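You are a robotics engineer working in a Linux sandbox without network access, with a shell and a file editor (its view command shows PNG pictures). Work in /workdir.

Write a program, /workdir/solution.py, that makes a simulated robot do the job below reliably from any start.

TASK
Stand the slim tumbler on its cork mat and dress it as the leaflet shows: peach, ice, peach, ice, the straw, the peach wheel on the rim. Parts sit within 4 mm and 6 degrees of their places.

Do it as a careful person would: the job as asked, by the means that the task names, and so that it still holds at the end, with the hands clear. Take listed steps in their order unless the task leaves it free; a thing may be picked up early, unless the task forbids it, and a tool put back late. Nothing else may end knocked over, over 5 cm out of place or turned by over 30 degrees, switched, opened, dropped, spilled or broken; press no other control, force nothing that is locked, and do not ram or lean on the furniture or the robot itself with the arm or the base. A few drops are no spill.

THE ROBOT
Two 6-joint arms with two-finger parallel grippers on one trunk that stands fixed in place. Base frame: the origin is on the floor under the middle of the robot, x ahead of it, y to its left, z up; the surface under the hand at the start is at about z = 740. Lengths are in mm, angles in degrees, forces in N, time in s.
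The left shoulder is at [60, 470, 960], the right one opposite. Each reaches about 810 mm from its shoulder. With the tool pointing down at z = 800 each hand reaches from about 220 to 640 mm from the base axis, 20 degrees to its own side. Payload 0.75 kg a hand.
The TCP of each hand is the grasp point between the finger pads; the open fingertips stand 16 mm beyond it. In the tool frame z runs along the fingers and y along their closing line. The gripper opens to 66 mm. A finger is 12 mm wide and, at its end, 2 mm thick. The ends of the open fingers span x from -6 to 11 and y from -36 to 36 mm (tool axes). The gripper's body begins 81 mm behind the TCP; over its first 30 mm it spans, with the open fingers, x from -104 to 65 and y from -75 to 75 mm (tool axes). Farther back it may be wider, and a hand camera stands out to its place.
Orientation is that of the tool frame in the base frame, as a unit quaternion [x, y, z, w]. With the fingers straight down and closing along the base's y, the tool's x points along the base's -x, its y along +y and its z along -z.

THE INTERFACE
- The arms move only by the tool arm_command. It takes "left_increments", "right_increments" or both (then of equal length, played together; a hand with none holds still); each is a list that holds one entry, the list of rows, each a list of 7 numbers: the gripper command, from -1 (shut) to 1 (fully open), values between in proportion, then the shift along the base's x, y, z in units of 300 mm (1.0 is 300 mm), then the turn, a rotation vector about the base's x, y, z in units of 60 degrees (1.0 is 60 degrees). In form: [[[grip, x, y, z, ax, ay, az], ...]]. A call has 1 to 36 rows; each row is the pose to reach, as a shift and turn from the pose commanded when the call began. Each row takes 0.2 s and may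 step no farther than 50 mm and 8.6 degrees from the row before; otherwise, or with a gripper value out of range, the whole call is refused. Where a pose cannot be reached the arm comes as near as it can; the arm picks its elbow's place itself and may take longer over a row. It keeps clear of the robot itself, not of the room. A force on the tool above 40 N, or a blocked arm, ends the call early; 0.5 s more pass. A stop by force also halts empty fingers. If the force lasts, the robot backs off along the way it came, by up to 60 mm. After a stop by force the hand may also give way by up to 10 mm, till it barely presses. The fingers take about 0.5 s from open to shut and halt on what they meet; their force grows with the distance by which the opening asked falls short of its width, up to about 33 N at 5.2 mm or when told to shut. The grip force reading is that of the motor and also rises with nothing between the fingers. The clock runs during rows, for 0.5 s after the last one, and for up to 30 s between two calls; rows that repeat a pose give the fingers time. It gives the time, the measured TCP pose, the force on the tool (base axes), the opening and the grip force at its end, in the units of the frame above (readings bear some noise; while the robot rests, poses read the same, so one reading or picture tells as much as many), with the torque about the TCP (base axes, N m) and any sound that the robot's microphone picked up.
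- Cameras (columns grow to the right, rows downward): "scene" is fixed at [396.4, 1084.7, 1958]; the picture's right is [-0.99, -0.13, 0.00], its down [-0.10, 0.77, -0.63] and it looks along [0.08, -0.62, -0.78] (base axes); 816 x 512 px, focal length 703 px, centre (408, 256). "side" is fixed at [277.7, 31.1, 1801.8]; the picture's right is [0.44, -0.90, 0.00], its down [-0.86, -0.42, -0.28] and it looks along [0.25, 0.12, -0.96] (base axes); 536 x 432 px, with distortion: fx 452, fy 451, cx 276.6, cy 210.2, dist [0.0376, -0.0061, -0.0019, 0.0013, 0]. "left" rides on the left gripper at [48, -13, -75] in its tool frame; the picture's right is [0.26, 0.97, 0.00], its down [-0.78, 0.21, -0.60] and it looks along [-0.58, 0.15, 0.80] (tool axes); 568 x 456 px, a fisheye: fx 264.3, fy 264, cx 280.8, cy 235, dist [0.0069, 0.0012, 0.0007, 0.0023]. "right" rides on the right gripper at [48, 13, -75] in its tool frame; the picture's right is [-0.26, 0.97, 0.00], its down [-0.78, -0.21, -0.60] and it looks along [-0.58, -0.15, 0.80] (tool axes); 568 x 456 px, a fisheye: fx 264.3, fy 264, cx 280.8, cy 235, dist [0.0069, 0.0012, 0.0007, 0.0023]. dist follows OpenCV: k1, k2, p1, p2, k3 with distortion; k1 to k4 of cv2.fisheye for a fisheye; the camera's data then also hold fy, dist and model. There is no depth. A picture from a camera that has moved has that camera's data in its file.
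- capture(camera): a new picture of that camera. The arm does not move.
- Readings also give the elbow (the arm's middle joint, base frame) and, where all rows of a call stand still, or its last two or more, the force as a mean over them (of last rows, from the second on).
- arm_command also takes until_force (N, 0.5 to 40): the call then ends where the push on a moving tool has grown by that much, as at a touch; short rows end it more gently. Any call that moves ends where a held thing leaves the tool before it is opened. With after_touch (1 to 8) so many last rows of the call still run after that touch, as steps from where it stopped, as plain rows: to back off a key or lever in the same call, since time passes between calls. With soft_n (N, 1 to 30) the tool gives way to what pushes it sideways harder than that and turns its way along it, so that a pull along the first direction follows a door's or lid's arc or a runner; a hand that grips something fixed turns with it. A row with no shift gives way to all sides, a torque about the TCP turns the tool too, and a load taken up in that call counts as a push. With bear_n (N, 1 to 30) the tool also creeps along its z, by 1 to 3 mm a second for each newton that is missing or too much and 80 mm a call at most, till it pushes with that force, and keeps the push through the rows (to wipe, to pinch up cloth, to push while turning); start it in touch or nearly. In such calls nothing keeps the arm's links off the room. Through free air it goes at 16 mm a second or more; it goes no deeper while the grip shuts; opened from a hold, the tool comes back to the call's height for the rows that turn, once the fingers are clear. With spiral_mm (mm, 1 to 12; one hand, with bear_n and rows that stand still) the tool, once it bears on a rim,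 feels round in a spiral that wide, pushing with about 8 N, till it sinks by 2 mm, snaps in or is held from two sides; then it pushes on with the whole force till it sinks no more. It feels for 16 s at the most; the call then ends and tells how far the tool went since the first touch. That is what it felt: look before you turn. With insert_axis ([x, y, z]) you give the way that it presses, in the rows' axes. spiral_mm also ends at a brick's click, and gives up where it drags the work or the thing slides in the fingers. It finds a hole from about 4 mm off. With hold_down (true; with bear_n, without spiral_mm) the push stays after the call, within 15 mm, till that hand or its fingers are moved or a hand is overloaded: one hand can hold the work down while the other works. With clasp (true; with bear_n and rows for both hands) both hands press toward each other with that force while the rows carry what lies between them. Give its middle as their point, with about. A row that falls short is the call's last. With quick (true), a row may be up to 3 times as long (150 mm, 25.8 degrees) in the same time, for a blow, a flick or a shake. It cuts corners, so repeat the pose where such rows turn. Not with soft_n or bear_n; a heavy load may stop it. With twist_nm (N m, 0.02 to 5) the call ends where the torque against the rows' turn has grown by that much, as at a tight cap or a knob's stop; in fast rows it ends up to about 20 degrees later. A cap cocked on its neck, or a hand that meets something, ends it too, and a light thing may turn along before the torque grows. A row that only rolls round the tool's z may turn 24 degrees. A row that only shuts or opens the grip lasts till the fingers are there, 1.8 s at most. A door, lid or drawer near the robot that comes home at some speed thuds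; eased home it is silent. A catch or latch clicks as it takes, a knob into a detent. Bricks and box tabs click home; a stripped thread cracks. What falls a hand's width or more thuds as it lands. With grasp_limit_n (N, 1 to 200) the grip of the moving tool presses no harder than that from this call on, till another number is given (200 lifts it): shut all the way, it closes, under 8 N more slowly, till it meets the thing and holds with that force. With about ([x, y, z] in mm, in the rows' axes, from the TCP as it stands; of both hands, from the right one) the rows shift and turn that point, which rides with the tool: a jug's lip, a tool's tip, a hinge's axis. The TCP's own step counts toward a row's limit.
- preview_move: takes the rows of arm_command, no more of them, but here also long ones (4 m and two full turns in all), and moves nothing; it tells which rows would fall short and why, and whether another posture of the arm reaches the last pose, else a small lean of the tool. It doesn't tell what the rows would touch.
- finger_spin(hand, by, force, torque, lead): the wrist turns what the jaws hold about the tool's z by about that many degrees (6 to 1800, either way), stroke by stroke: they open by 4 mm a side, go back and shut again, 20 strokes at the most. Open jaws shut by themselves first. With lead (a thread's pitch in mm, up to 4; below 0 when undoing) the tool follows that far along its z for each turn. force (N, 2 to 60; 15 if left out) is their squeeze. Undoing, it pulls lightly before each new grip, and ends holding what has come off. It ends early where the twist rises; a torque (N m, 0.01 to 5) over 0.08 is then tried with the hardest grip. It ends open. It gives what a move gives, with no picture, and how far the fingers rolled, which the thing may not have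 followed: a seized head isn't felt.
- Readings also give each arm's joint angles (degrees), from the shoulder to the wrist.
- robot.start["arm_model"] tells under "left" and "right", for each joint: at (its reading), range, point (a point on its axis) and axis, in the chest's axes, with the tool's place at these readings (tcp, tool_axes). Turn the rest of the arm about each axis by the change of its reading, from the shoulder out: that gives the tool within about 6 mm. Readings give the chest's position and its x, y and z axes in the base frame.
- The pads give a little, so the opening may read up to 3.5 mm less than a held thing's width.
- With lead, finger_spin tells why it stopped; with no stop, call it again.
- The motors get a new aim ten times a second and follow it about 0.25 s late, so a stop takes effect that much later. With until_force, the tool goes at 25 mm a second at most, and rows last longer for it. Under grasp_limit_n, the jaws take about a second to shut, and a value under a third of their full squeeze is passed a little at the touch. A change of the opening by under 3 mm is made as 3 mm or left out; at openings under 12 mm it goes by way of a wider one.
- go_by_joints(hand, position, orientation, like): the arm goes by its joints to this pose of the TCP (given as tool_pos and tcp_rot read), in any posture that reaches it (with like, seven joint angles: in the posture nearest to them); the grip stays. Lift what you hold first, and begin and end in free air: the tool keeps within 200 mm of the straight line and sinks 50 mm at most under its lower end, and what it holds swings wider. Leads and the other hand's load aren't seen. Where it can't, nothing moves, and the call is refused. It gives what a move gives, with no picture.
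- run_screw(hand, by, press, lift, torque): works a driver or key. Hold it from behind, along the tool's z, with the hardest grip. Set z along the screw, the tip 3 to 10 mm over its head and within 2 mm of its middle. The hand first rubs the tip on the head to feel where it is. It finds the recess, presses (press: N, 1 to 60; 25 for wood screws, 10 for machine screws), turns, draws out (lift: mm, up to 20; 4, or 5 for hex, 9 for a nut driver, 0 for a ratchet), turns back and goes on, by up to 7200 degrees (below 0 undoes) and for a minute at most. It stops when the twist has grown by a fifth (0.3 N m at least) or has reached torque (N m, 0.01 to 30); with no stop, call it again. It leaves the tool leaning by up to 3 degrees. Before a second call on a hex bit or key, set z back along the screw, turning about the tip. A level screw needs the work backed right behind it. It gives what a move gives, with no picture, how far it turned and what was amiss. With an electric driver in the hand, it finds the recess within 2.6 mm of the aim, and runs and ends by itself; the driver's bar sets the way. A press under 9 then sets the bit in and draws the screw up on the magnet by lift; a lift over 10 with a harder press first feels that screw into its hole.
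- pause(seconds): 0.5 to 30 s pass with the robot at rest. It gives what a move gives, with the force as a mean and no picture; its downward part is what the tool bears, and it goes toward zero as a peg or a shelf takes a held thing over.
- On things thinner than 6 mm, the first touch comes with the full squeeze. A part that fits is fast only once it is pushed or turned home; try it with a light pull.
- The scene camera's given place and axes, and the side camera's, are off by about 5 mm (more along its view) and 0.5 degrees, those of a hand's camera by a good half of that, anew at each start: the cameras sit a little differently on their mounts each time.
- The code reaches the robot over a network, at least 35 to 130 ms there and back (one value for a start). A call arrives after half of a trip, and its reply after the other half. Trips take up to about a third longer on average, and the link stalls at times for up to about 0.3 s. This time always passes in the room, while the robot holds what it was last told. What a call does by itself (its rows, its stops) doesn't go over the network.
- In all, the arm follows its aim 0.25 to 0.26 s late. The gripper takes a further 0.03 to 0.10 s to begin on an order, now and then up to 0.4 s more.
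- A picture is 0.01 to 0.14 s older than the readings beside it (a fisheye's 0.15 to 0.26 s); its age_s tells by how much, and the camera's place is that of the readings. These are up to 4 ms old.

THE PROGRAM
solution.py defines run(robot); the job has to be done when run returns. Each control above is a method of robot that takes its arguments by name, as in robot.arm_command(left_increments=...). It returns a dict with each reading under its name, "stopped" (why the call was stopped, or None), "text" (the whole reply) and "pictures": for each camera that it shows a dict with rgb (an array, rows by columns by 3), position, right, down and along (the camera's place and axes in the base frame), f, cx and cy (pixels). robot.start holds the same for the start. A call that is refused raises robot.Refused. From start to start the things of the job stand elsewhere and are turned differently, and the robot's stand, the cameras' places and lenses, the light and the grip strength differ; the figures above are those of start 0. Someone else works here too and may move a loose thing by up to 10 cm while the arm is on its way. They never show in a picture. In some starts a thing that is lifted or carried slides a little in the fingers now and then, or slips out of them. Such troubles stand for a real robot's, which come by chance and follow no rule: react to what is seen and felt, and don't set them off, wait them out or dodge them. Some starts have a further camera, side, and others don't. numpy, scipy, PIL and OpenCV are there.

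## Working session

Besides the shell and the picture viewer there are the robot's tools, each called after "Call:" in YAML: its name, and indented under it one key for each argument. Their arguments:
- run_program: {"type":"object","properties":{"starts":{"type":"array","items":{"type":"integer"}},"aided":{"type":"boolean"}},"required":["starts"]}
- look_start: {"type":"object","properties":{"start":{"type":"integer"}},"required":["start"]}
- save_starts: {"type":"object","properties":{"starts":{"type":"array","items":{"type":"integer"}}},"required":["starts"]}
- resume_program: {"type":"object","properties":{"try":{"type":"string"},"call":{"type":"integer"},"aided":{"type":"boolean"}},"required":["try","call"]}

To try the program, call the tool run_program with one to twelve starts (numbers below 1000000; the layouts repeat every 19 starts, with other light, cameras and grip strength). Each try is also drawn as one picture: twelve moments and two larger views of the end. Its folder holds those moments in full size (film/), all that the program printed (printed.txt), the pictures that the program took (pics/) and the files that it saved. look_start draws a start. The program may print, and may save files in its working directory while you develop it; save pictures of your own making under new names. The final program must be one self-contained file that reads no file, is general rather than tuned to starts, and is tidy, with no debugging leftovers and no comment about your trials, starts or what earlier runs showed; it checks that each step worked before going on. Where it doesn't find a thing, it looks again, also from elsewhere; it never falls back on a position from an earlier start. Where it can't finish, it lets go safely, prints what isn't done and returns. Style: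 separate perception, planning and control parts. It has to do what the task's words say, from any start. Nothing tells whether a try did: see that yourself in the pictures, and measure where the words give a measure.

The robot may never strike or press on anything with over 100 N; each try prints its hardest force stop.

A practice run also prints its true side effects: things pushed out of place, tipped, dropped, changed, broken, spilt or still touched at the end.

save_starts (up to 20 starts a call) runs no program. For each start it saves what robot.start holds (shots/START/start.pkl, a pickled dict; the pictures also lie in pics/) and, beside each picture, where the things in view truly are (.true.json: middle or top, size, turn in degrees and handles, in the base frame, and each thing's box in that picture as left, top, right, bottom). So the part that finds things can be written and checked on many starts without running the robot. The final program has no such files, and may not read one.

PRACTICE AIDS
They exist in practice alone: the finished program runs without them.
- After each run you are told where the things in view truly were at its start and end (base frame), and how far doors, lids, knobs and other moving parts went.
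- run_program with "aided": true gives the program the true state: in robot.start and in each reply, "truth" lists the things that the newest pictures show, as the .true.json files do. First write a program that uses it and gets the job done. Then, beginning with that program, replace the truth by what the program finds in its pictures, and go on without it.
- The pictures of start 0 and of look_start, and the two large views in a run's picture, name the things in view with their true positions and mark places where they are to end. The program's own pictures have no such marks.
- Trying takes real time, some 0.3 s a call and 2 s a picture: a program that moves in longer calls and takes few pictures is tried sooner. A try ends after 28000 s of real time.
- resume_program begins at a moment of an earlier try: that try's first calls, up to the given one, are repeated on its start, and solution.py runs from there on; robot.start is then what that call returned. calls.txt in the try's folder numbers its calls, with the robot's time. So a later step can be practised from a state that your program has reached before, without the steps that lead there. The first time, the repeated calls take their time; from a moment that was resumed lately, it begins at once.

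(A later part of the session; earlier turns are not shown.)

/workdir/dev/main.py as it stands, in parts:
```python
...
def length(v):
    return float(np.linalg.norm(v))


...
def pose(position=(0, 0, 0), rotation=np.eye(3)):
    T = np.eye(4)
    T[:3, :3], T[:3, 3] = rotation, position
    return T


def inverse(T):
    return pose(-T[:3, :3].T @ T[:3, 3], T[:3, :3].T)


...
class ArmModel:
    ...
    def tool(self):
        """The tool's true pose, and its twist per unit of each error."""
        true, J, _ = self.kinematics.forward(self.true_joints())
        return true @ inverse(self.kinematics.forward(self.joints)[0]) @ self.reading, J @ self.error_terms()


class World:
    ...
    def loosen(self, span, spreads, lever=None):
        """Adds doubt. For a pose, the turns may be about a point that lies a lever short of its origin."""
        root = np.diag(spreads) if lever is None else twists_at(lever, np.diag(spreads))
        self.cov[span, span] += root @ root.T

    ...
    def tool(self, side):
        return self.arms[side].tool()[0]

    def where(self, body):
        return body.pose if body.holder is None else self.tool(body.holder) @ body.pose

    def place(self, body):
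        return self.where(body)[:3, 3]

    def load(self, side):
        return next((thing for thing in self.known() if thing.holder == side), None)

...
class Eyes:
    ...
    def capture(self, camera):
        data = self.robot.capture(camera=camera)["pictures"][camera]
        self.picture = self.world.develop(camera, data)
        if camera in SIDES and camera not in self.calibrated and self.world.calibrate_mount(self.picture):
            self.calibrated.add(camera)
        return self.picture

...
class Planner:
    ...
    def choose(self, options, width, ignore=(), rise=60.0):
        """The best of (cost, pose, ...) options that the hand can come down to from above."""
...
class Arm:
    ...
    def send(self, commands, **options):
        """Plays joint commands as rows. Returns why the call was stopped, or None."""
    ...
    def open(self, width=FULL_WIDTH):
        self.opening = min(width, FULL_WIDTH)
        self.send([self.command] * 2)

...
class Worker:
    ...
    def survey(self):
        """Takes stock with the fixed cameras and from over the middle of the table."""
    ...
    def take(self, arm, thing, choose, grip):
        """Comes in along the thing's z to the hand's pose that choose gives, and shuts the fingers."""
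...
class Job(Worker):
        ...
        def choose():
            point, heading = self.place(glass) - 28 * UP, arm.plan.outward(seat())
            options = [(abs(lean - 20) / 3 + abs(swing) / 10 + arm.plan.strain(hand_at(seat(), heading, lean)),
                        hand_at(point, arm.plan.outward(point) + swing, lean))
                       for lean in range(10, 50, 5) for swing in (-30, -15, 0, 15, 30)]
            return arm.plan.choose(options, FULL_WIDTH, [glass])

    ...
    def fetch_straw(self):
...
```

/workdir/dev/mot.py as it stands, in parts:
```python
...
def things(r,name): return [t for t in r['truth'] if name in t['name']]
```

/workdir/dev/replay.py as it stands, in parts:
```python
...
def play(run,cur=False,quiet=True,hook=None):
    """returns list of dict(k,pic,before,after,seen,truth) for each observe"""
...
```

```bash
cd /workdir && cat runs/026_start2/printed.txt | cut -c1-200 | tail -9; cd dev; python - <<'E'
import pickle,numpy as np,glob,os
# all straw/wheel closings in earlier runs
for d in sorted(glob.glob('../runs/02[0-8]_*')):
    if not os.path.exists(d+'/log.pkl'): continue
    st,log=pickle.load(open(d+'/log.pkl','rb')); lim={'left':200,'right':200}; o=[]; pw={'left':66,'right':66}
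    for k,(n,kw,r) in enumerate(log):
        if n!='arm_command' or isinstance(r,tuple): continue
        s='left' if 'left_increments' in kw else 'right'
        lim[s]=kw.get('grasp_limit_n',lim[s]); ask=(kw[s+'_increments'][0][-1][0]+1)*33; w=r[s+'_grip_width']
        if w<6.6 and pw[s]>7: o.append(f"{k+1}{s[0]} L{lim[s]} {pw[s]:.0f}>{ask:.1f}={w:.1f}/{r[s+'_finger_force']:.1f}")
        pw[s]=w
    if o: print(os.path.basename(d),'; '.join(o[:40]))
E
```

```text
ask 5.5 12.0>5.2/0.4 12.4>5.0/1.6 12.2>6.5/0.2 12.6>5.2/1.5 16.2>6.3/0.1 16.4>5.2/0.1
ask 5 12.2>5.0/1.3 12.2>5.0/0.8 12.0>5.0/1.4 12.0>5.0/0.9 16.0>4.8/1.4 16.0>4.8/2.0
ask 4.5 11.8>4.6/0.4 11.8>4.6/2.3 11.5>5.5/0.0 12.4>4.4/0.6 15.5>5.2/0.0 16.2>4.2/2.3
ask 4 12.4>4.2/2.6 12.4>4.2/1.7 12.4>4.4/1.2 12.4>4.2/1.6 16.4>4.2/1.7 16.4>4.2/2.1
ask 3.5 12.4>3.8/8.0 11.8>4.2/3.6 12.2>3.8/8.1 11.8>4.2/3.7 16.2>3.8/9.0 15.8>4.2/3.7
  STOP stopped in row 3 (right hand): the held thing left the tool; the commanded pose is now the measured one
ask 3 12.2>3.1/3.4 12.2>3.1/3.6 12.2>3.1/3.3 12.2>3.1/3.6 16.2>3.1/3.6 16.2>3.1/2.9
calls 88 pics 5 cpu 1
021_start4 411r L4 40>0.0=4.8/5.2
022_start2 204l L6 30>0.0=0.0/16.6; 223l L6 30>0.0=0.0/3.1
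022_start4 200l L6 31>0.0=6.5/0.0; 264l L6 31>0.0=0.0/5.3
023_start2 41l L12 30>0.0=0.0/24.5; 130l L20 30>0.0=0.0/23.4; 150l L20 30>0.0=0.0/24.2
024_start2 65r L4 40>0.0=4.6/4.9; 83l L4 40>0.0=4.6/3.6
025_start2 20r L4 40>0.0=5.5/2.6; 42l L4 42>0.0=2.9/4.4
026_start2 17r L2 12>5.5=5.2/0.4; 19r L2 12>5.5=5.0/1.6; 21r L4 12>5.5=6.5/0.2; 23r L4 13>5.5=5.2/1.5; 25r L3 16>5.5=6.3/0.1; 27r L3 16>5.5=5.2/0.1; 29r L2 12>5.0=5.0/1.3; 31r L2 12>5.0=5.0/0.8; 33r L4 12>5.0=5.0/1.4; 35r L4 12>5.0=5.0/0.9; 37r L3 16>5.0=4.8/1.4; 39r L3 16>5.0=4.8/2.0; 41r L2 12>4.5=4.6/0.4; 43r L2 12>4.5=4.6/2.3; 45r L4 12>4.5=5.5/0.0; 47r L4 12>4.5=4.4/0.6; 49r L3 16>4.5=5.2/0.0; 51r L3 16>4.5=4.2/2.3; 53r L2 12>4.0=4.2/2.6; 55r L2 12>4.0=4.2/1.7; 57r L4 12>4.0=4.4/1.2; 59r L4 12>4.0=4.2/1.6; 61r L3 16>4.0=4.2/1.7; 63r L3 16>4.0=4.2/2.1; 65r L2 12>3.5=3.8/8.0; 67r L2 12>3.5=4.2/3.6; 69r L4 12>3.5=3.8/8.1; 71r L4 12>3.5=4.2/3.7; 73r L3 16>3.5=3.8/9.0; 75r L3 16>3.5=4.2/3.7; 77r L2 12>3.0=3.1/3.4; 79r L2 12>3.0=3.1/3.6; 81r L4 12>3.0=3.1/3.3; 83r L4 12>3.0=3.1/3.6; 85r L3 16>3.0=3.1/3.6; 87r L3 16>3.0=3.1/2.9
027_start2 19r L2 12>4.3=5.0/2.1; 21r L2 12>4.3=4.8/2.2; 23r L2 12>4.0=4.6/3.1; 41l L2 12>4.3=4.8/1.7; 43l L2 12>4.3=4.6/2.8
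028_start0 254r L2 12>4.3=4.5/0.2; 278r L2 13>4.3=3.6/1.7; 296l L2 12>4.3=3.9/0.2
028_start1 258r L2 12>4.3=4.8/2.0; 260r L2 12>4.3=4.8/2.5; 262r L2 12>4.0=4.4/2.5; 283l L2 13>4.3=4.8/0.9; 285l L2 12>4.3=4.4/3.0
028_start3 248r L2 12>4.3=4.7/1.4; 269l L2 12>4.3=4.7/2.4
028_start4 23l L25 57>0.0=0.0/22.8; 276r L2 12>4.3=4.6/0.2; 302r L2 10>4.3=4.6/0.4; 322l L2 12>4.3=4.3/1.5; 385l L2 12>4.3=4.8/0.1; 387l L2 12>4.3=4.3/0.0
```

```bash
cd /workdir && cat > solution.py <<'E'
def run(robot):
    print(robot.start['right_grip_width'],robot.start['right_finger_force'],robot.start['right_tool_pos'])
E
```

```text
(no output)
```

Call:
resume_program:
  try: "030_start4"
  call: 26
  aided: true

```text
start 4: the program ran to its end; ended at 39 s after 0 calls; force stops 0; side effects: pg straw broken; pg straw is still touched; picture: runs/035_start4/film.png
truly, at the start (base frame, mm): rimmed cork mat middle [574.0, 240.0, 745.0], turned -114.0 degrees; slim sugared tumbler middle [684.0, 384.0, 820.0], turned -123.0 degrees; peach piece middle [458.0, 144.0, 764.0], turned -99.0 degrees; ice block middle [592.0, 536.0, 760.0], turned -95.0 degrees; peach piece middle [489.0, 84.0, 764.0], turned -119.0 degrees; ice block middle [578.0, 479.0, 760.0], turned -109.0 degrees; peach wheel middle [444.0, 37.0, 786.0], turned -111.0 degrees; striped straw middle [574.0, -179.0, 841.0], turned -74.0 degrees; garnish board middle [462.0, 84.0, 761.0], turned -111.0 degrees; wooden straw stand middle [571.0, -178.0, 765.0], turned -74.0 degrees; steel ice pan middle [587.0, 508.0, 746.0], turned -103.0 degrees
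truly, at the end (base frame, mm): rimmed cork mat middle [574.0, 240.0, 745.0], turned -114.0 degrees; slim sugared tumbler middle [684.0, 384.0, 820.0], turned -123.0 degrees; peach piece middle [458.0, 144.0, 764.0], turned -99.0 degrees; ice block middle [592.0, 536.0, 760.0], turned -95.0 degrees; peach piece middle [489.0, 84.0, 764.0], turned -119.0 degrees; ice block middle [578.0, 479.0, 760.0], turned -109.0 degrees; peach wheel middle [444.0, 37.0, 786.0], turned -111.0 degrees; striped straw middle [576.0, -181.0, 841.0], turned -78.0 degrees; wooden straw stand middle [572.0, -179.0, 765.0], turned -74.0 degrees; garnish board middle [462.0, 84.0, 761.0], turned -111.0 degrees; steel ice pan middle [587.0, 508.0, 746.0], turned -103.0 degrees; cocktail cherry middle [396.0, -561.0, 753.0], turned -78.0 degrees; peach cube middle [349.0, -548.0, 753.0], turned -105.0 degrees
12.2 0.0 [572.4, -195.5, 846.3]
```

Call:
resume_program:
  try: "033_start0"
  call: 34
  aided: true

```text
start 0: the program ran to its end; ended at 51 s after 0 calls; force stops 0; side effects: pg straw broken; picture: runs/036_start0/film.png
truly, at the start (base frame, mm): rimmed cork mat middle [588.0, 239.0, 745.0], turned -75.0 degrees; slim sugared tumbler middle [538.0, 382.0, 820.0], turned -92.0 degrees; peach piece middle [418.0, 125.0, 764.0], turned -91.0 degrees; ice block middle [678.0, 501.0, 760.0], turned -112.0 degrees; peach piece middle [456.0, 69.0, 764.0], turned -111.0 degrees; ice block middle [647.0, 450.0, 760.0], turned -126.0 degrees; peach wheel middle [418.0, 17.0, 786.0], turned -103.0 degrees; striped straw middle [611.0, -86.0, 841.0], turned -90.0 degrees; garnish board middle [430.0, 65.0, 761.0], turned -103.0 degrees
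truly, at the end (base frame, mm): rimmed cork mat middle [588.0, 239.0, 745.0], turned -75.0 degrees; slim sugared tumbler middle [538.0, 382.0, 820.0], turned -92.0 degrees; peach piece middle [418.0, 125.0, 764.0], turned -91.0 degrees; ice block middle [678.0, 501.0, 760.0], turned -112.0 degrees; peach piece middle [456.0, 69.0, 764.0], turned -111.0 degrees; ice block middle [647.0, 450.0, 760.0], turned -126.0 degrees; peach wheel middle [418.0, 17.0, 786.0], turned -103.0 degrees; striped straw middle [613.0, -86.0, 841.0], turned -81.0 degrees; wooden straw stand middle [609.0, -84.0, 765.0], turned -90.0 degrees; garnish board middle [430.0, 65.0, 761.0], turned -103.0 degrees; leaflet middle [874.0, 166.0, 873.0], turned -107.0 degrees; steel ice pan middle [665.0, 475.0, 746.0], turned -120.0 degrees
7.5 0.1 [616.0, -104.6, 851.0]
```

Call:
resume_program:
  try: "030_start4"
  call: 22
  aided: true

```text
start 4: the program ran to its end; ended at 34 s after 0 calls; force stops 0; side effects: pg straw broken; pg straw is still touched; picture: runs/037_start4/film.png
truly, at the start (base frame, mm): rimmed cork mat middle [574.0, 240.0, 745.0], turned -114.0 degrees; slim sugared tumbler middle [684.0, 384.0, 820.0], turned -123.0 degrees; peach piece middle [458.0, 144.0, 764.0], turned -99.0 degrees; ice block middle [592.0, 536.0, 760.0], turned -95.0 degrees; peach piece middle [489.0, 84.0, 764.0], turned -119.0 degrees; ice block middle [578.0, 479.0, 760.0], turned -109.0 degrees; peach wheel middle [444.0, 37.0, 786.0], turned -111.0 degrees; striped straw middle [574.0, -179.0, 841.0], turned -74.0 degrees; garnish board middle [462.0, 84.0, 761.0], turned -111.0 degrees; wooden straw stand middle [571.0, -178.0, 765.0], turned -74.0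 degrees; steel ice pan middle [587.0, 508.0, 746.0], turned -103.0 degrees
truly, at the end (base frame, mm): rimmed cork mat middle [574.0, 240.0, 745.0], turned -114.0 degrees; slim sugared tumbler middle [684.0, 384.0, 820.0], turned -123.0 degrees; peach piece middle [458.0, 144.0, 764.0], turned -99.0 degrees; ice block middle [592.0, 536.0, 760.0], turned -95.0 degrees; peach piece middle [489.0, 84.0, 764.0], turned -119.0 degrees; ice block middle [578.0, 479.0, 760.0], turned -109.0 degrees; peach wheel middle [444.0, 37.0, 786.0], turned -111.0 degrees; striped straw middle [577.0, -181.0, 841.0], turned -77.0 degrees; wooden straw stand middle [572.0, -179.0, 765.0], turned -74.0 degrees; garnish board middle [462.0, 84.0, 761.0], turned -111.0 degrees; steel ice pan middle [587.0, 508.0, 746.0], turned -103.0 degrees; cocktail cherry middle [396.0, -561.0, 753.0], turned -78.0 degrees; peach cube middle [349.0, -548.0, 753.0], turned -105.0 degrees
11.8 0.0 [573.1, -195.4, 846.2]
```

Call:
resume_program:
  try: "033_start0"
  call: 28
  aided: true

```text
start 0: the program ran to its end; ended at 45 s after 0 calls; force stops 0; side effects: pg straw broken; pg straw is still touched; picture: runs/038_start0/film.png
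truly, at the start (base frame, mm): rimmed cork mat middle [588.0, 239.0, 745.0], turned -75.0 degrees; slim sugared tumbler middle [538.0, 382.0, 820.0], turned -92.0 degrees; peach piece middle [418.0, 125.0, 764.0], turned -91.0 degrees; ice block middle [678.0, 501.0, 760.0], turned -112.0 degrees; peach piece middle [456.0, 69.0, 764.0], turned -111.0 degrees; ice block middle [647.0, 450.0, 760.0], turned -126.0 degrees; peach wheel middle [418.0, 17.0, 786.0], turned -103.0 degrees; striped straw middle [611.0, -86.0, 841.0], turned -90.0 degrees; garnish board middle [430.0, 65.0, 761.0], turned -103.0 degrees
truly, at the end (base frame, mm): rimmed cork mat middle [588.0, 239.0, 745.0], turned -75.0 degrees; slim sugared tumbler middle [538.0, 382.0, 820.0], turned -92.0 degrees; peach piece middle [418.0, 125.0, 764.0], turned -91.0 degrees; ice block middle [678.0, 501.0, 760.0], turned -112.0 degrees; peach piece middle [456.0, 69.0, 764.0], turned -111.0 degrees; ice block middle [647.0, 450.0, 760.0], turned -126.0 degrees; peach wheel middle [418.0, 17.0, 786.0], turned -103.0 degrees; striped straw middle [613.0, -87.0, 841.0], turned -80.0 degrees; wooden straw stand middle [609.0, -84.0, 765.0], turned -90.0 degrees; garnish board middle [430.0, 65.0, 761.0], turned -103.0 degrees; leaflet middle [874.0, 166.0, 873.0], turned -107.0 degrees; steel ice pan middle [665.0, 475.0, 746.0], turned -120.0 degrees
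7.5 0.1 [615.7, -104.7, 850.6]
```

```bash
cd /workdir && cat > solution.py <<'E'
def run(robot):
    print(robot.start['right_grip_width'],robot.start['right_finger_force'],robot.start['right_tool_pos'],robot.start['t'])
    r=robot.capture(camera='right'); print([(t['centre'],t['tilt']) for t in r['truth'] if 'straw' in t['name']])
    for w in (16,5.4,12,5.4,12):
        r=robot.arm_command(right_increments=[[[w/33-1,0,0,0,0,0,0]]*3]); print(r['t'],r['right_grip_width'],r['right_finger_force'],r['stopped'])
        r=robot.capture(camera='right'); print([(t['centre'],t['tilt']) for t in r['truth'] if 'straw' in t['name']])
E
```

```text
(no output)
```

Call:
resume_program:
  try: "030_start4"
  call: 20
  aided: true

```text
start 4: the program ran to its end; ended at 39 s after 11 calls; force stops 0; side effects: pg straw broken; pg straw is still touched; picture: runs/039_start4/film.png
truly, at the start (base frame, mm): rimmed cork mat middle [574.0, 240.0, 745.0], turned -114.0 degrees; slim sugared tumbler middle [684.0, 384.0, 820.0], turned -123.0 degrees; peach piece middle [458.0, 144.0, 764.0], turned -99.0 degrees; ice block middle [592.0, 536.0, 760.0], turned -95.0 degrees; peach piece middle [489.0, 84.0, 764.0], turned -119.0 degrees; ice block middle [578.0, 479.0, 760.0], turned -109.0 degrees; peach wheel middle [444.0, 37.0, 786.0], turned -111.0 degrees; striped straw middle [574.0, -179.0, 841.0], turned -74.0 degrees; garnish board middle [462.0, 84.0, 761.0], turned -111.0 degrees; wooden straw stand middle [571.0, -178.0, 765.0], turned -74.0 degrees; steel ice pan middle [587.0, 508.0, 746.0], turned -103.0 degrees
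truly, at the end (base frame, mm): rimmed cork mat middle [574.0, 240.0, 745.0], turned -114.0 degrees; slim sugared tumbler middle [684.0, 384.0, 820.0], turned -123.0 degrees; peach piece middle [458.0, 144.0, 764.0], turned -99.0 degrees; ice block middle [592.0, 536.0, 760.0], turned -95.0 degrees; peach piece middle [489.0, 84.0, 764.0], turned -119.0 degrees; ice block middle [578.0, 479.0, 760.0], turned -109.0 degrees; peach wheel middle [444.0, 37.0, 786.0], turned -111.0 degrees; striped straw middle [578.0, -181.0, 841.0], turned -76.0 degrees; wooden straw stand middle [573.0, -179.0, 765.0], turned -74.0 degrees; garnish board middle [462.0, 84.0, 761.0], turned -111.0 degrees; steel ice pan middle [587.0, 508.0, 746.0], turned -103.0 degrees; cocktail cherry middle [396.0, -561.0, 753.0], turned -78.0 degrees; peach cube middle [349.0, -548.0, 753.0], turned -105.0 degrees
12.0 0.0 [573.2, -195.5, 845.8] 31.7
[([574.0, -179.0, 841.0], 2), ([571.0, -178.0, 765.0], 0)]
32.9 16.1 0.1 None
[([574.0, -179.0, 841.0], 2), ([571.0, -178.0, 765.0], 0)]
34.5 5.8 0.1 None
[([574.0, -179.0, 841.0], 2), ([573.0, -179.0, 765.0], 0)]
36.0 11.8 0.0 None
[([576.0, -181.0, 841.0], 3), ([573.0, -179.0, 765.0], 0)]
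37.4 5.5 0.0 None
[([572.0, -179.0, 841.0], 0), ([573.0, -179.0, 765.0], 0)]
38.6 12.5 0.1 None
[([578.0, -181.0, 841.0], 4), ([573.0, -179.0, 765.0], 0)]
```

```bash
cd /workdir/dev && cat replay.py; cat t12.py | head -40
```

```text
"""replay.py RUN [cur] : replays a run; import and use play(run) for snapshots"""
import sys; sys.path.insert(0,'/workdir/dev')
import importlib.util, pickle, copy, glob, numpy as np, traceback
class End(BaseException): pass
class Robot:
    class Refused(Exception): pass
    def __init__(s,start,log): s.start,s.log,s.k=start,log,0; s.truth=start.get('truth')
    def __getattr__(s,name):
        def call(**kw):
            if s.k>=len(s.log): raise End
            n,k0,rep=s.log[s.k]
            while name=='capture' and n!='capture':
                if not isinstance(rep,tuple): s.world.read(rep); s.last=rep
                s.k+=1
                if s.k>=len(s.log): raise End
                n,k0,rep=s.log[s.k]
            if name!='capture' and n=='capture': return dict(s.last,stopped=None)
            if k0.get('camera')!=kw.get('camera'): print('DIVERGED at',s.k,n,name); raise End
            if name!='capture': s.last=rep
            s.k+=1
            if isinstance(rep,tuple): raise s.Refused(rep[1])
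            if name=='capture': s.truth=rep.get('truth')
            return rep
        return call
def folder(run):
    a=str(run).split('/'); return glob.glob(f'/workdir/runs/{int(a[0]):03d}_'+(f'start{a[1]}' if len(a)>1 else '*'))[0]
def load(run,cur=False):
    d=folder(run)
    if cur: import main as m
    else:
        sp=importlib.util.spec_from_file_location('main',d+'/main_used.py'); m=importlib.util.module_from_spec(sp); sys.modules['main']=m; sp.loader.exec_module(m)
    return m,pickle.load(open(d+'/log.pkl','rb'))
def play(run,cur=False,quiet=True,hook=None):
    """returns list of dict(k,pic,before,after,seen,truth) for each observe"""
    m,(st,log)=load(run,cur); r=Robot(st,log); S=[]
    m.print=(lambda *a,**k:None) if quiet else (lambda *a,**k:print(f'[{r.k}]',*a,**k))
    orig=m.World.observe
    def cp(w): return copy.deepcopy(w,{id(t.kind):t.kind for t in w.things.values()})
    def obs(w,pic,things,*a,**kw):
        b=cp(w); seen=orig(w,pic,things,*a,**kw); p=copy.copy(pic)
        S.append(dict(k=r.k,pic=p,before=b,after=cp(w),seen={t.name:v for t,v in seen.items()},truth=r.truth))
        return seen
    m.World.observe=obs; init=m.World.__init__
    def ini(w,*a): init(w,*a); r.world=w
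    m.World.__init__=ini
    if hook: hook(m,r)
    try:
        import os,harness
        ns={}; src=open(folder(run)+'/solution.py').read(); ls=harness.load_state
        def ls2(*a): j=ls(*a); r.world=j.world; r.last=st; return j
        if 'def entry(' in src:
            exec(src,ns); harness.load_state=ls2; ns['print']=m.print
            try: ns['entry'](r)
            finally: harness.load_state=ls
        elif os.path.exists(folder(run)+'/resume.txt'):
            path,first,last=eval(open(folder(run)+'/resume.txt').read()); job=harness.load_state(m,r,path); r.world=job.world; r.last=st
            steps=job.steps; job.steps=lambda:steps()[first:last]; job.run()
        else: m.run(r)
    except End: pass
    except Exception as e: print('EXC',repr(e)); quiet or traceback.print_exc()
    m.World.observe=orig; m.World.__init__=init; del m.print
    return m,S,log
from replay import *
np.set_printoptions(precision=1,suppress=True)
def hook(m,r):
    o=m.Eyes.track_straw
    def f(e,straw):
        v=o(e,straw); P=straw.pose; z=P[:3,2]; at=P[:3,3]+z*((m.PAD-P[:3,3])@z)
        W=e.world; T=W.where(straw); g=W.place(W.things['glass']); t=[x for x in r.truth if 'striped' in x['name']][0]; tg=[x for x in r.truth if 'tumbler' in x['name']][0]
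        print(r.k,'axis at pads',at-m.PAD,'top',round((P[:3,3]+95*z-at)@z,1),'ang %.1f'%np.degrees(np.arctan2(z[0],-z[2])),'mid',T[:3,3]-g,'true',np.array(t['centre'])-tg['centre']-[0,0,80],'t %.1f'%m.angle_between(T[:3,2],m.UP),t['tilt'])
        return v
    m.Eyes.track_straw=f; m._o=o
m,S,log=play(sys.argv[1],'cur' in sys.argv,hook=hook)
```

```bash
cd /workdir/dev && cat > t13.py <<'E'
from replay import *
np.set_printoptions(precision=1,suppress=True)
for run in sys.argv[1:]:
    def hook(m,r):
        o=m.Arm.settle
        def f(a,goal,**k):
            o(a,goal,**k); W=a.world; s=W.things['straw']
            if s.pose is not None and s.holder!=a.side and k.get('across')==1.0 and m.length(W.place(s)-a.tool[:3,3])<100:
                H=m.inverse(a.tool)@W.where(s); z=H[:3,2]; at=H[:3,3]+z*((m.PAD-H[:3,3])@z)
                t=[x for x in r.truth if 'striped' in x['name']][0]; g=[x for x in r.truth if 'stand' in x['name']]
                y=a.tool[:3,1]; ax=W.where(s)[:3,2]
                tl=np.degrees((np.array(t['centre'])-g[0]['centre'])[:2]@y[:2]/76) if g else np.nan
                print(run,r.k,a.side,'skew %.1f'%np.degrees(z[1]),'off',at-m.PAD,'est lean along y %.1f'%np.degrees(ax[:2]@y[:2]),'true~%.1f'%tl,'tilt',t['tilt'],'hand y dip %.1f'%np.degrees(y[2]))
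        m.Arm.settle=f
    play(run,hook=hook)
E
python t13.py 30/0 30/4 30/1 30/3 33/0 33/4 34/4 34/1 28/0 28/4 28/1 28/3 2>&1 | grep -v DIVERGED
```

```text
30/0 19 right skew -0.2 off [-0.2 -0.1  0.7] est lean along y -1.8 true~-2.0 tilt 2 hand y dip 1.6
30/4 19 right skew -0.2 off [ 0.3  0.  -0.8] est lean along y -1.5 true~-2.3 tilt 2 hand y dip 1.3
30/1 21 right skew -0.1 off [-0.2 -0.6  0.7] est lean along y -1.4 true~-2.1 tilt 2 hand y dip 1.3
30/3 23 right skew -0.0 off [ 0.3  0.8 -0.7] est lean along y -0.7 true~-1.5 tilt 2 hand y dip 0.7
33/0 24 right skew -0.1 off [-0.2 -0.6  0.6] est lean along y -1.7 true~-2.0 tilt 2 hand y dip 1.6
33/4 21 right skew -0.1 off [ 0.   0.1 -0. ] est lean along y -1.5 true~-2.3 tilt 2 hand y dip 1.4
34/4 23 right skew -0.2 off [-0.3 -0.3  0.7] est lean along y -1.4 true~-2.3 tilt 2 hand y dip 1.2
34/1 28 right skew -0.3 off [-0.2  0.4  0.4] est lean along y -1.3 true~-2.1 tilt 2 hand y dip 1.0
28/0 252 right skew 0.5 off [ 0.2  0.1 -0.5] est lean along y -1.6 true~-2.0 tilt 2 hand y dip 2.1
28/0 276 right skew -0.3 off [ 0.2  0.7 -0.7] est lean along y 2.9 true~3.0 tilt 4 hand y dip -3.2
28/0 294 left skew -0.1 off [-1.  -0.4  0.5] est lean along y -3.2 true~-107.2 tilt 25 hand y dip 3.4
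28/4 274 right skew -0.0 off [ 0.2  0.4 -0.5] est lean along y -1.9 true~-2.3 tilt 2 hand y dip 1.8
28/4 300 right skew -0.1 off [-0.   0.1  0.1] est lean along y -5.1 true~-4.5 tilt 6 hand y dip 5.0
28/4 320 left skew -0.1 off [ 1.   0.5 -0.6] est lean along y -3.9 true~-70.5 tilt 22 hand y dip 4.2
28/4 383 left skew -0.1 off [-0.6 -0.1  0.3] est lean along y -4.9 true~272.8 tilt 10 hand y dip 4.8
28/1 256 right skew -0.1 off [-0.2 -0.6  0.4] est lean along y -1.6 true~-2.1 tilt 2 hand y dip 1.5
28/1 281 left skew -0.0 off [-0.2  0.4  0.1] est lean along y -3.2 true~-112.2 tilt 25 hand y dip 3.5
28/3 246 right skew -0.2 off [ 0.2 -0.3 -0.5] est lean along y -0.8 true~-1.4 tilt 2 hand y dip 0.6
28/3 267 left skew -0.2 off [-0.7 -0.   0.4] est lean along y -3.1 true~-55.4 tilt 25 hand y dip 3.2
```

```bash
cd /workdir && cat > solution.py <<'E'
import pickle
def run(robot):
    P=[]
    for w in (8.5,12,7.8,12,7.2,12,6.6,12,6,12,5.4,12):
        r=robot.arm_command(right_increments=[[[w/33-1,0,0,0,0,0,0]]*3])
        c=robot.capture(camera='right'); P.append(c['pictures']['right']['rgb'])
        print(w,r['t'],r['right_grip_width'],r['right_finger_force'],r['stopped'] or '',*[(*t['centre'][:2],t['tilt']) for t in c['truth'] if 'straw' in t['name']])
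    pickle.dump(P,open('p.pkl','wb'))
E
```

```text
(no output)
```

Call:
resume_program:
  try: "030_start4"
  call: 20
  aided: true

```text
start 4: the program ran to its end; ended at 48 s after 24 calls; force stops 0; side effects: none; picture: runs/040_start4/film.png
truly, at the start (base frame, mm): rimmed cork mat middle [574.0, 240.0, 745.0], turned -114.0 degrees; slim sugared tumbler middle [684.0, 384.0, 820.0], turned -123.0 degrees; peach piece middle [458.0, 144.0, 764.0], turned -99.0 degrees; ice block middle [592.0, 536.0, 760.0], turned -95.0 degrees; peach piece middle [489.0, 84.0, 764.0], turned -119.0 degrees; ice block middle [578.0, 479.0, 760.0], turned -109.0 degrees; peach wheel middle [444.0, 37.0, 786.0], turned -111.0 degrees; striped straw middle [574.0, -179.0, 841.0], turned -74.0 degrees; garnish board middle [462.0, 84.0, 761.0], turned -111.0 degrees; wooden straw stand middle [571.0, -178.0, 765.0], turned -74.0 degrees; steel ice pan middle [587.0, 508.0, 746.0], turned -103.0 degrees
truly, at the end (base frame, mm): rimmed cork mat middle [574.0, 240.0, 745.0], turned -114.0 degrees; slim sugared tumbler middle [684.0, 384.0, 820.0], turned -123.0 degrees; peach piece middle [458.0, 144.0, 764.0], turned -99.0 degrees; ice block middle [592.0, 536.0, 760.0], turned -95.0 degrees; peach piece middle [489.0, 84.0, 764.0], turned -119.0 degrees; ice block middle [578.0, 479.0, 760.0], turned -109.0 degrees; peach wheel middle [444.0, 37.0, 786.0], turned -111.0 degrees; striped straw middle [575.0, -177.0, 841.0], turned -75.0 degrees; wooden straw stand middle [571.0, -178.0, 765.0], turned -74.0 degrees; garnish board middle [462.0, 84.0, 761.0], turned -111.0 degrees; steel ice pan middle [587.0, 508.0, 746.0], turned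 -103.0 degrees; cocktail cherry middle [396.0, -561.0, 753.0], turned -78.0 degrees; peach cube middle [349.0, -548.0, 753.0], turned -105.0 degrees
8.5 32.9 7.9 0.0  (574.0, -179.0, 2) (571.0, -178.0, 0)
12 34.3 12.0 0.1  (574.0, -179.0, 2) (571.0, -178.0, 0)
7.8 35.5 7.9 0.1  (574.0, -179.0, 2) (571.0, -178.0, 0)
12 36.9 12.0 0.0  (574.0, -179.0, 2) (571.0, -178.0, 0)
7.2 38.3 7.9 0.0  (574.0, -179.0, 2) (571.0, -178.0, 0)
12 39.7 12.0 0.1  (574.0, -179.0, 2) (571.0, -178.0, 0)
6.6 41.1 6.0 0.0  (573.0, -179.0, 2) (571.0, -178.0, 0)
12 42.5 12.0 0.1  (574.0, -179.0, 3) (571.0, -178.0, 0)
6 43.9 6.0 0.0  (574.0, -179.0, 2) (571.0, -178.0, 0)
12 45.3 12.0 0.0  (575.0, -179.0, 3) (571.0, -178.0, 0)
5.4 46.7 6.0 0.1  (574.0, -177.0, 3) (571.0, -178.0, 0)
12 48.1 12.0 0.1  (575.0, -177.0, 3) (571.0, -178.0, 0)
```

```bash
cd /workdir && python - <<'E'
import pickle,cv2,numpy as np
P=pickle.load(open('runs/040_start4/p.pkl','rb'))
ims=[cv2.resize(np.ascontiguousarray(p[100:240,235:325,::-1]),None,fx=3,fy=3,interpolation=cv2.INTER_CUBIC) for p in P]
cv2.imwrite('tmp/a.png',np.vstack([np.hstack(ims[0::2]),np.hstack(ims[1::2])]))
E
```

```text
(no output)
```

View /workdir/tmp/a.png

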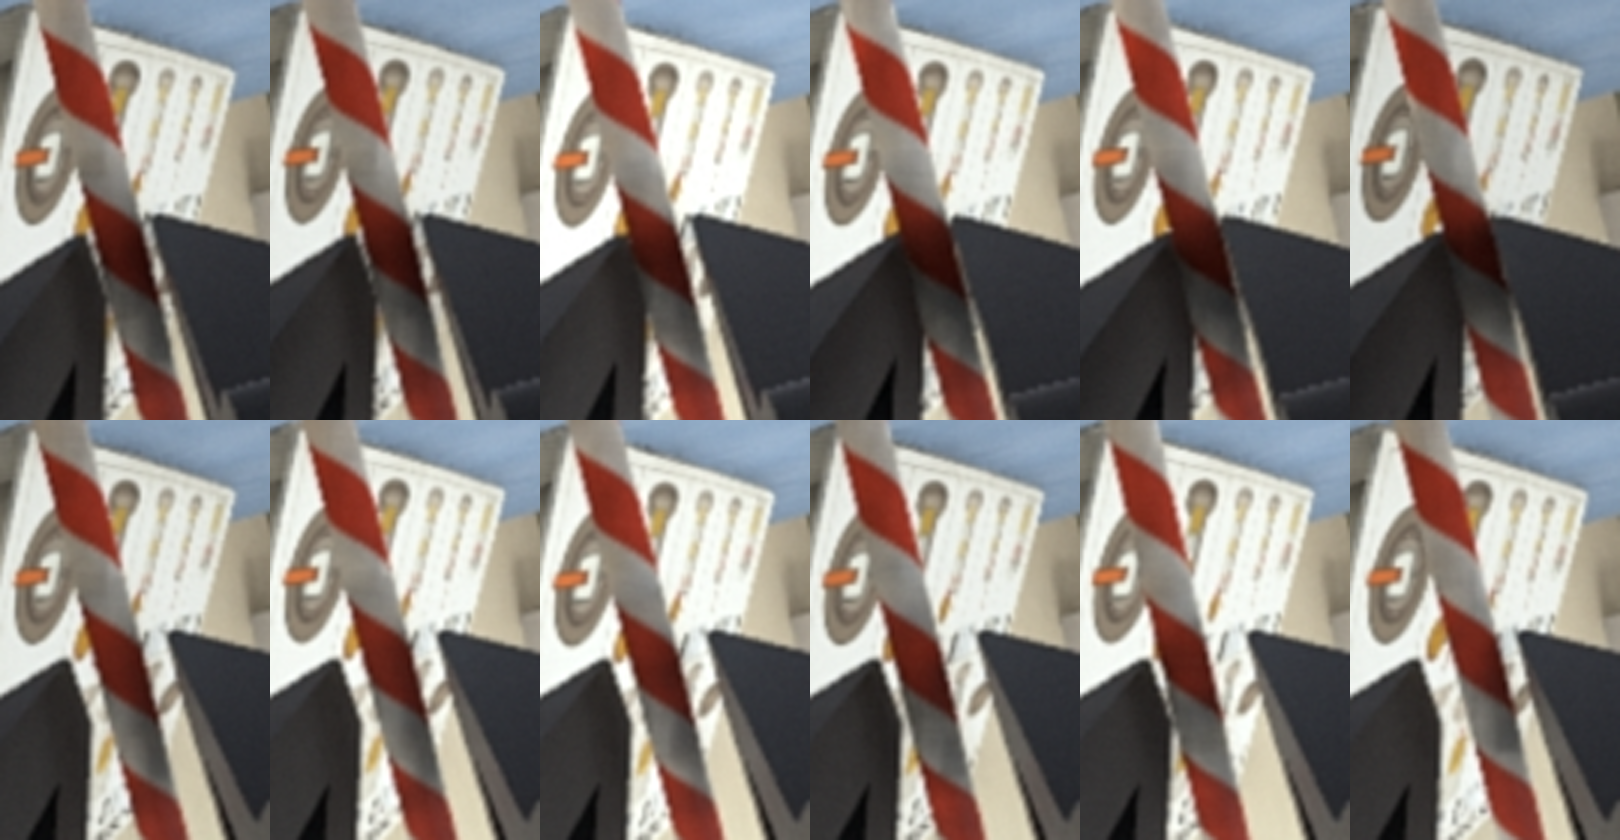

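```bash
cd /workdir/dev && python - <<'E'
import pickle,numpy as np
def show(d,lo,hi,side='right'):
    st,log=pickle.load(open(f'../runs/{d}/log.pkl','rb')); t=0; w=66; o=[]
    for k,(n,kw,r) in enumerate(log):
        if n!='arm_command': continue
        if side+'_increments' in kw:
            rows=kw[side+'_increments'][0]; ask=(rows[-1][0]+1)*33
            if lo<=k+1<=hi: o.append(f"{ask:.1f}={r[side+'_grip_width']:.1f}({r['t']-t-0.2*len(rows)-0.5:.1f})")
        t=r['t']
    print(d,' '.join(o))
show('029_start0',1,72); show('029_start4',1,48); show('029_start0',217,240); show('030_start0',20,36); show('030_start1',22,38);show('030_start3',24,46); show('034_start4',25,123)
E
```

```text
029_start0 12.0=11.7(0.6) 5.6=5.7(0.1) 12.0=11.7(0.2) 5.4=5.4(0.1) 12.0=12.3(0.2) 5.2=4.8(0.3) 12.0=11.7(0.2) 5.0=5.7(0.3) 12.0=11.7(0.2) 4.8=5.1(0.3) 12.0=12.0(0.2) 4.6=4.2(0.3) 12.0=12.3(0.2) 4.4=4.5(0.3) 12.0=12.6(0.2) 4.2=4.8(0.3) 12.0=12.0(0.2) 5.0=5.7(0.3) 12.0=11.7(0.2) 5.0=5.7(0.1) 12.0=11.7(0.2) 5.0=5.4(0.1) 12.0=12.3(0.2) 5.0=4.5(0.3) 9.0=9.3(0.2) 5.6=4.8(0.1) 9.0=9.3(0.2) 5.4=4.8(0.5) 9.0=9.6(0.2) 5.2=5.4(0.5) 9.0=8.7(0.0) 5.0=5.4(0.3) 9.0=8.7(-0.0) 4.8=5.7(0.5) 9.0=9.3(-0.0) 4.6=4.5(0.5) 9.0=9.0(0.2) 4.4=4.5(0.3) 9.0=8.7(0.2) 4.2=3.3(0.5) 9.0=8.7(0.2) 5.0=4.8(0.6) 9.0=9.6(0.2) 5.0=5.4(0.3) 9.0=9.0(-0.0) 5.0=5.4(0.3) 9.0=9.0(-0.0) 5.0=5.4(0.3) 20.0=20.4(0.2) 5.6=6.6(0.5) 20.0=19.5(0.2) 5.4=5.1(0.3) 20.0=20.1(0.2) 5.2=4.2(0.3) 20.0=20.4(0.2) 5.0=4.8(0.3) 20.0=19.8(0.2) 4.8=5.4(0.3) 20.0=20.4(0.2) 4.6=4.8(0.3) 20.0=19.8(0.2) 4.4=5.4(0.3) 20.0=20.4(0.2) 4.2=4.5(0.3) 20.0=19.5(0.2) 5.0=5.1(0.3) 20.0=20.1(0.2) 5.0=4.5(0.3) 20.0=20.4(0.2) 5.0=4.8(0.3) 20.0=19.8(0.2) 5.0=5.7(0.3)
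029_start4 12.0=11.8(0.5) 5.6=5.5(0.0) 12.0=12.5(0.2) 5.4=4.8(0.1) 12.0=11.8(0.3) 5.2=5.5(0.2) 12.0=12.5(0.2) 5.0=4.8(0.1) 12.0=12.0(0.2) 4.8=5.8(0.1) 12.0=11.8(0.2) 4.6=5.5(0.1) 12.0=11.5(0.2) 4.4=5.3(0.2) 12.0=12.2(0.2) 4.2=4.3(0.3) 12.0=12.2(0.2) 5.0=4.6(0.1) 12.0=11.5(0.4) 5.0=5.3(0.3) 12.0=12.2(0.2) 5.0=4.3(0.3) 12.0=12.5(0.2) 5.0=4.8(0.1) 9.0=9.6(0.2) 5.6=5.3(0.1) 9.0=8.4(0.0) 5.4=6.2(0.1) 9.0=8.4(0.0) 5.2=6.0(0.1) 9.0=9.8(-0.0) 5.0=5.0(0.2) 9.0=8.4(0.1) 4.8=4.3(0.4) 9.0=8.9(0.2) 4.6=4.3(0.5) 9.0=8.6(0.6) 4.4=5.3(0.2) 9.0=8.4(0.1) 4.2=4.8(0.3) 9.0=9.4(-0.0) 5.0=4.6(0.9) 9.0=9.1(-0.0) 5.0=4.3(0.2) 9.0=8.6(0.1) 5.0=5.0(0.0) 9.0=8.2(0.1) 5.0=5.8(-0.0)
029_start0 12.0=11.7(0.3) 5.6=6.0(0.5) 12.0=12.0(0.3) 5.4=6.0(0.2) 12.0=12.0(0.3) 5.2=6.3(0.2) 12.0=12.3(0.3) 5.0=4.5(0.0) 12.0=11.7(0.3) 4.8=3.9(0.4) 12.0=12.0(0.3) 4.6=3.9(0.2) 12.0=12.0(0.3) 4.4=4.5(0.2) 12.0=11.7(0.3) 4.2=3.9(0.2) 12.0=12.0(0.3) 5.0=6.0(0.5) 12.0=12.0(0.3) 5.0=4.2(0.2) 12.0=12.3(0.1) 5.0=4.8(0.2) 12.0=11.7(0.3) 5.0=6.0(0.2)
030_start0 12.0=12.0(0.2) 5.4=6.0(0.3) 12.0=12.0(0.2) 5.4=6.0(0.1) 12.0=12.0(0.1) 5.4=6.0(0.2) 12.0=12.0(0.3) 5.4=6.0(0.2) 12.0=12.0(0.2) 5.4=6.0(0.1) 12.0=12.0(0.3) 5.4=6.0(0.0) 12.0=12.0(0.3) 5.4=6.0(0.2) 12.0=12.0(0.2) 5.4=4.5(0.6) 66.0=66.0(0.5)
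030_start1 12.0=12.0(0.3) 5.4=6.1(0.2) 12.0=12.0(0.3) 5.4=5.9(0.6) 12.0=11.8(0.3) 5.4=5.5(0.2) 12.0=11.5(0.3) 5.4=5.0(0.3) 12.0=12.0(0.2) 5.4=6.1(0.3) 12.0=12.2(0.3) 5.4=6.1(0.3) 12.0=12.2(-0.0) 5.4=6.3(0.3) 12.0=12.2(-0.0) 5.4=4.4(0.1) 66.0=65.7(0.4)
030_start3 12.0=11.9(0.2) 5.4=5.8(0.5) 12.0=11.9(0.2) 5.4=5.8(0.1) 12.0=11.9(0.2) 5.4=5.8(0.3) 12.0=11.5(0.1) 5.4=5.4(0.2) 12.0=12.6(0.3) 5.4=5.0(0.3) 12.0=11.9(0.4) 5.4=5.8(0.2) 12.0=11.9(0.3) 5.4=5.8(0.1) 12.0=11.9(0.2) 5.4=5.8(0.3) 12.0=11.5(0.2) 5.4=5.0(0.1) 12.0=12.2(0.2) 5.4=6.1(0.1) 12.0=12.2(0.3) 5.4=4.3(0.2) 66.0=65.9(0.4)
034_start4 40.0=40.1(0.1) 8.0=7.2(2.4) 4.5=4.6(0.0) 8.0=7.2(0.1) 4.5=5.0(0.0) 8.0=8.2(0.1) 4.5=4.6(0.5) 8.0=7.0(0.1) 4.5=4.3(0.0) 8.0=8.9(0.1) 4.5=4.6(0.2) 8.0=7.0(0.1) 4.5=4.3(-0.0) 8.0=8.6(0.1) 4.5=4.3(0.2) 8.0=8.9(0.5) 4.5=4.6(0.2) 4.5=4.6(0.1) 8.0=8.9(0.1) 4.5=4.3(0.5) 8.0=8.9(-0.0) 4.5=4.3(0.3) 8.0=8.9(-0.0) 4.5=5.5(0.3) 8.0=8.6(0.0) 4.5=5.3(0.7) 8.0=8.6(0.5) 4.5=4.8(4.9) 8.0=7.4(-0.0) 4.5=4.8(0.5) 8.0=7.7(-0.0) 4.5=4.8(0.3) 8.0=7.4(-0.0) 4.5=5.0(0.5) 4.5=5.0(0.1) 12.0=12.0(0.3) 4.5=4.6(-0.0) 12.0=12.5(0.3) 4.5=4.8(-0.0) 12.0=12.0(0.3) 4.5=4.3(0.0) 12.0=12.5(0.2) 4.5=4.8(0.1) 12.0=12.0(0.2) 4.5=4.3(0.1) 12.0=12.5(0.2) 4.5=4.8(0.1) 12.0=11.8(0.2) 4.5=4.3(0.3) 12.0=12.5(0.2) 4.5=4.8(0.1) 12.0=11.8(0.3) 4.5=4.3(0.2) 12.0=12.2(0.2) 4.5=4.8(0.3) 12.0=11.8(0.3) 4.5=5.5(0.2) 12.0=12.5(0.3) 4.5=4.8(0.2) 4.5=4.8(0.1) 20.0=19.9(0.1) 4.5=4.3(0.3) 20.0=20.4(0.2) 4.5=4.8(0.2) 20.0=19.7(0.1) 4.5=4.3(0.2) 20.0=20.4(0.3) 4.5=4.8(0.2) 20.0=19.7(0.3) 4.5=4.3(0.2) 20.0=20.4(0.3) 4.5=4.8(4.8) 20.0=19.7(0.3) 4.5=5.5(0.2) 20.0=20.4(0.1) 4.5=4.8(0.2) 20.0=19.7(0.3) 4.5=4.3(0.2) 20.0=20.4(0.1) 4.5=4.8(0.2) 20.0=19.7(0.3) 4.5=4.3(0.3) 20.0=20.4(0.1) 4.5=4.8(0.2) 4.5=4.8(0.1) 40.0=39.6(0.3) 4.5=5.5(0.2) 40.0=40.6(0.3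) 4.5=4.8(0.7) 40.0=39.8(0.3) 4.5=3.8(0.2) 40.0=39.8(0.3) 4.5=3.8(0.2) 66.0=65.8(0.5)
```

```bash
cd /workdir && cat > solution.py <<'E'
import pickle,numpy as np
from scipy.spatial.transform import Rotation
def run(robot):
    R=Rotation.from_quat(robot.start['right_tcp_rot']).as_matrix(); t=[0]
    def g(w,v=(0,0,0),a=(0,0,0),n=3):
        row=[w/33-1,*(R@v/300),*(R@a/60)]
        r=robot.arm_command(right_increments=[[[float(x) for x in row]]*n]); e=r['t']-t[0]-0.5-0.2*n; t[0]=r['t']
        return f"{r['right_grip_width']}/{r['right_finger_force']}({e:.1f})"+(' STOP' if r['stopped'] else '')
    def tr():
        c=robot.capture(camera='right'); return [(*map(int,t['centre'][:2]),t['tilt']) for t in c['truth'] if 'straw' in t['name']]
    for name,v,a in [('still',(0,0,0),(0,0,0)),('y+3',(0,3,0),(0,0,0)),('y-6',(0,-6,0),(0,0,0)),('y+3',(0,3,0),(0,0,0)),('roll+3',(0,0,0),(0,0,3)),('roll-6',(0,0,0),(0,0,-6)),('z-3',(0,0,-3),(0,0,3)),('z-3',(0,0,-3),(0,0,0))]:
        g(12,v,a); o=[]
        for k in range(4): o.append(g(4.5)); g(12)
        print(name,*o,tr())
E
grep -c . runs/040_start4/calls.txt
```

```text
44
```

Call:
resume_program:
  try: "040_start4"
  call: 43
  aided: true

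```text
start 4: the program ran to its end; ended at 143 s after 80 calls; force stops 0; side effects: pg straw broken; picture: runs/041_start4/film.png
truly, at the start (base frame, mm): rimmed cork mat middle [574.0, 240.0, 745.0], turned -114.0 degrees; slim sugared tumbler middle [684.0, 384.0, 820.0], turned -123.0 degrees; peach piece middle [458.0, 144.0, 764.0], turned -99.0 degrees; ice block middle [592.0, 536.0, 760.0], turned -95.0 degrees; peach piece middle [489.0, 84.0, 764.0], turned -119.0 degrees; ice block middle [578.0, 479.0, 760.0], turned -109.0 degrees; peach wheel middle [444.0, 37.0, 786.0], turned -111.0 degrees; striped straw middle [574.0, -179.0, 841.0], turned -74.0 degrees; garnish board middle [462.0, 84.0, 761.0], turned -111.0 degrees; wooden straw stand middle [571.0, -178.0, 765.0], turned -74.0 degrees; steel ice pan middle [587.0, 508.0, 746.0], turned -103.0 degrees
truly, at the end (base frame, mm): rimmed cork mat middle [574.0, 240.0, 745.0], turned -114.0 degrees; slim sugared tumbler middle [684.0, 384.0, 820.0], turned -123.0 degrees; peach piece middle [458.0, 144.0, 764.0], turned -99.0 degrees; ice block middle [592.0, 536.0, 760.0], turned -95.0 degrees; peach piece middle [489.0, 84.0, 764.0], turned -119.0 degrees; ice block middle [578.0, 479.0, 760.0], turned -109.0 degrees; peach wheel middle [444.0, 37.0, 786.0], turned -111.0 degrees; striped straw middle [575.0, -177.0, 841.0], turned -82.0 degrees; wooden straw stand middle [578.0, -179.0, 765.0], turned -70.0 degrees; garnish board middle [462.0, 84.0, 761.0], turned -111.0 degrees; steel ice pan middle [587.0, 508.0, 746.0], turned -103.0 degrees; cocktail cherry middle [396.0, -561.0, 753.0], turned -78.0 degrees; peach cube middle [349.0, -548.0, 753.0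], turned -105.0 degrees; square fruit dish middle [366.0, -579.0, 746.0], turned -105.0 degrees
still 5.3/3.9(0.2) 5.5/0.0(0.5) STOP 4.8/0.1(0.4) 4.1/1.4(0.2) [(578, -180, 5), (572, -178, 0)]
y+3 4.3/0.3(0.2) 4.8/0.1(0.1) 5.5/0.0(0.3) 4.8/0.0(-0.0) [(577, -177, 4), (572, -178, 0)]
y-6 5.5/0.1(0.2) 4.8/0.0(0.2) 4.1/1.5(0.2) 4.3/0.7(0.2) [(577, -177, 4), (572, -178, 0)]
y+3 4.6/0.1(0.3) 5.3/0.1(0.2) 4.3/0.0(0.2) 4.8/0.0(0.2) [(577, -176, 4), (572, -178, 0)]
roll+3 5.5/0.0(0.3) 5.0/0.0(0.3) 4.3/0.8(0.2) 4.3/0.1(0.2) [(577, -177, 4), (572, -177, 0)]
roll-6 4.1/0.2(1.0) 4.3/0.1(0.3) 4.3/0.1(0.3) 4.8/0.1(0.3) [(574, -176, 3), (578, -179, 0)]
z-3 3.8/0.8(0.1) 3.8/0.3(0.3) 3.8/0.1(0.2) 3.8/0.8(0.2) [(575, -177, 2), (578, -179, 0)]
z-3 3.6/0.1(0.3) 5.3/0.0(0.3) 4.8/0.1(0.3) 5.3/0.1(0.2) [(575, -177, 2), (578, -179, 0)]
```

```bash
cd /workdir && cat > dev/x_straw.py <<'E'
import sys,os; sys.path.insert(0,'/workdir/dev')
import harness, numpy as np
class Fin(Exception): pass
class Broken(Exception): pass
DEEP=6; LIM=2; ASKS=(4.2,4.2,4.2,3.9,3.9,3.9,3.6,3.6,3.6,3.3,3.3,3.3)
def entry(r):
    import main as m
    J=m.Job(r); J.survey(); arm=J.right; f=open('jaw.txt','w',buffering=1); take=J.take
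    J.take=lambda a,t,choose,grip: take(a,t,lambda:choose()@m.pose((0,0,DEEP)),grip)
    def pinch(w):
        o=[]
        for ask in ASKS:
            arm.open(12); t0=r.log[-1][2]['t']; arm.opening=ask; st=arm.send([arm.command]*3,grasp_limit_n=LIM); rep=r.log[-1][2]
            ff=rep['right_finger_force']; o.append(f"{ask}={arm.width}/{ff}({rep['t']-t0-1.1:.1f})"+(' STOP' if st else ''))
            if ff>1 or st: break
        print(*o,file=f); arm.send([arm.command],grasp_limit_n=200); arm.open(40)
        if st or ff<1: raise Broken
        J.world.loosen(J.straw.span,[4,4,0,2,2,0]); raise Fin
    arm.pinch=pinch
    for k in range(8):
        try: J.fetch_straw()
        except Fin: pass
        except Broken: break
def run(robot): harness.run(robot,entry)
E
cp dev/x_straw.py solution.py
```

```text
(no output)
```

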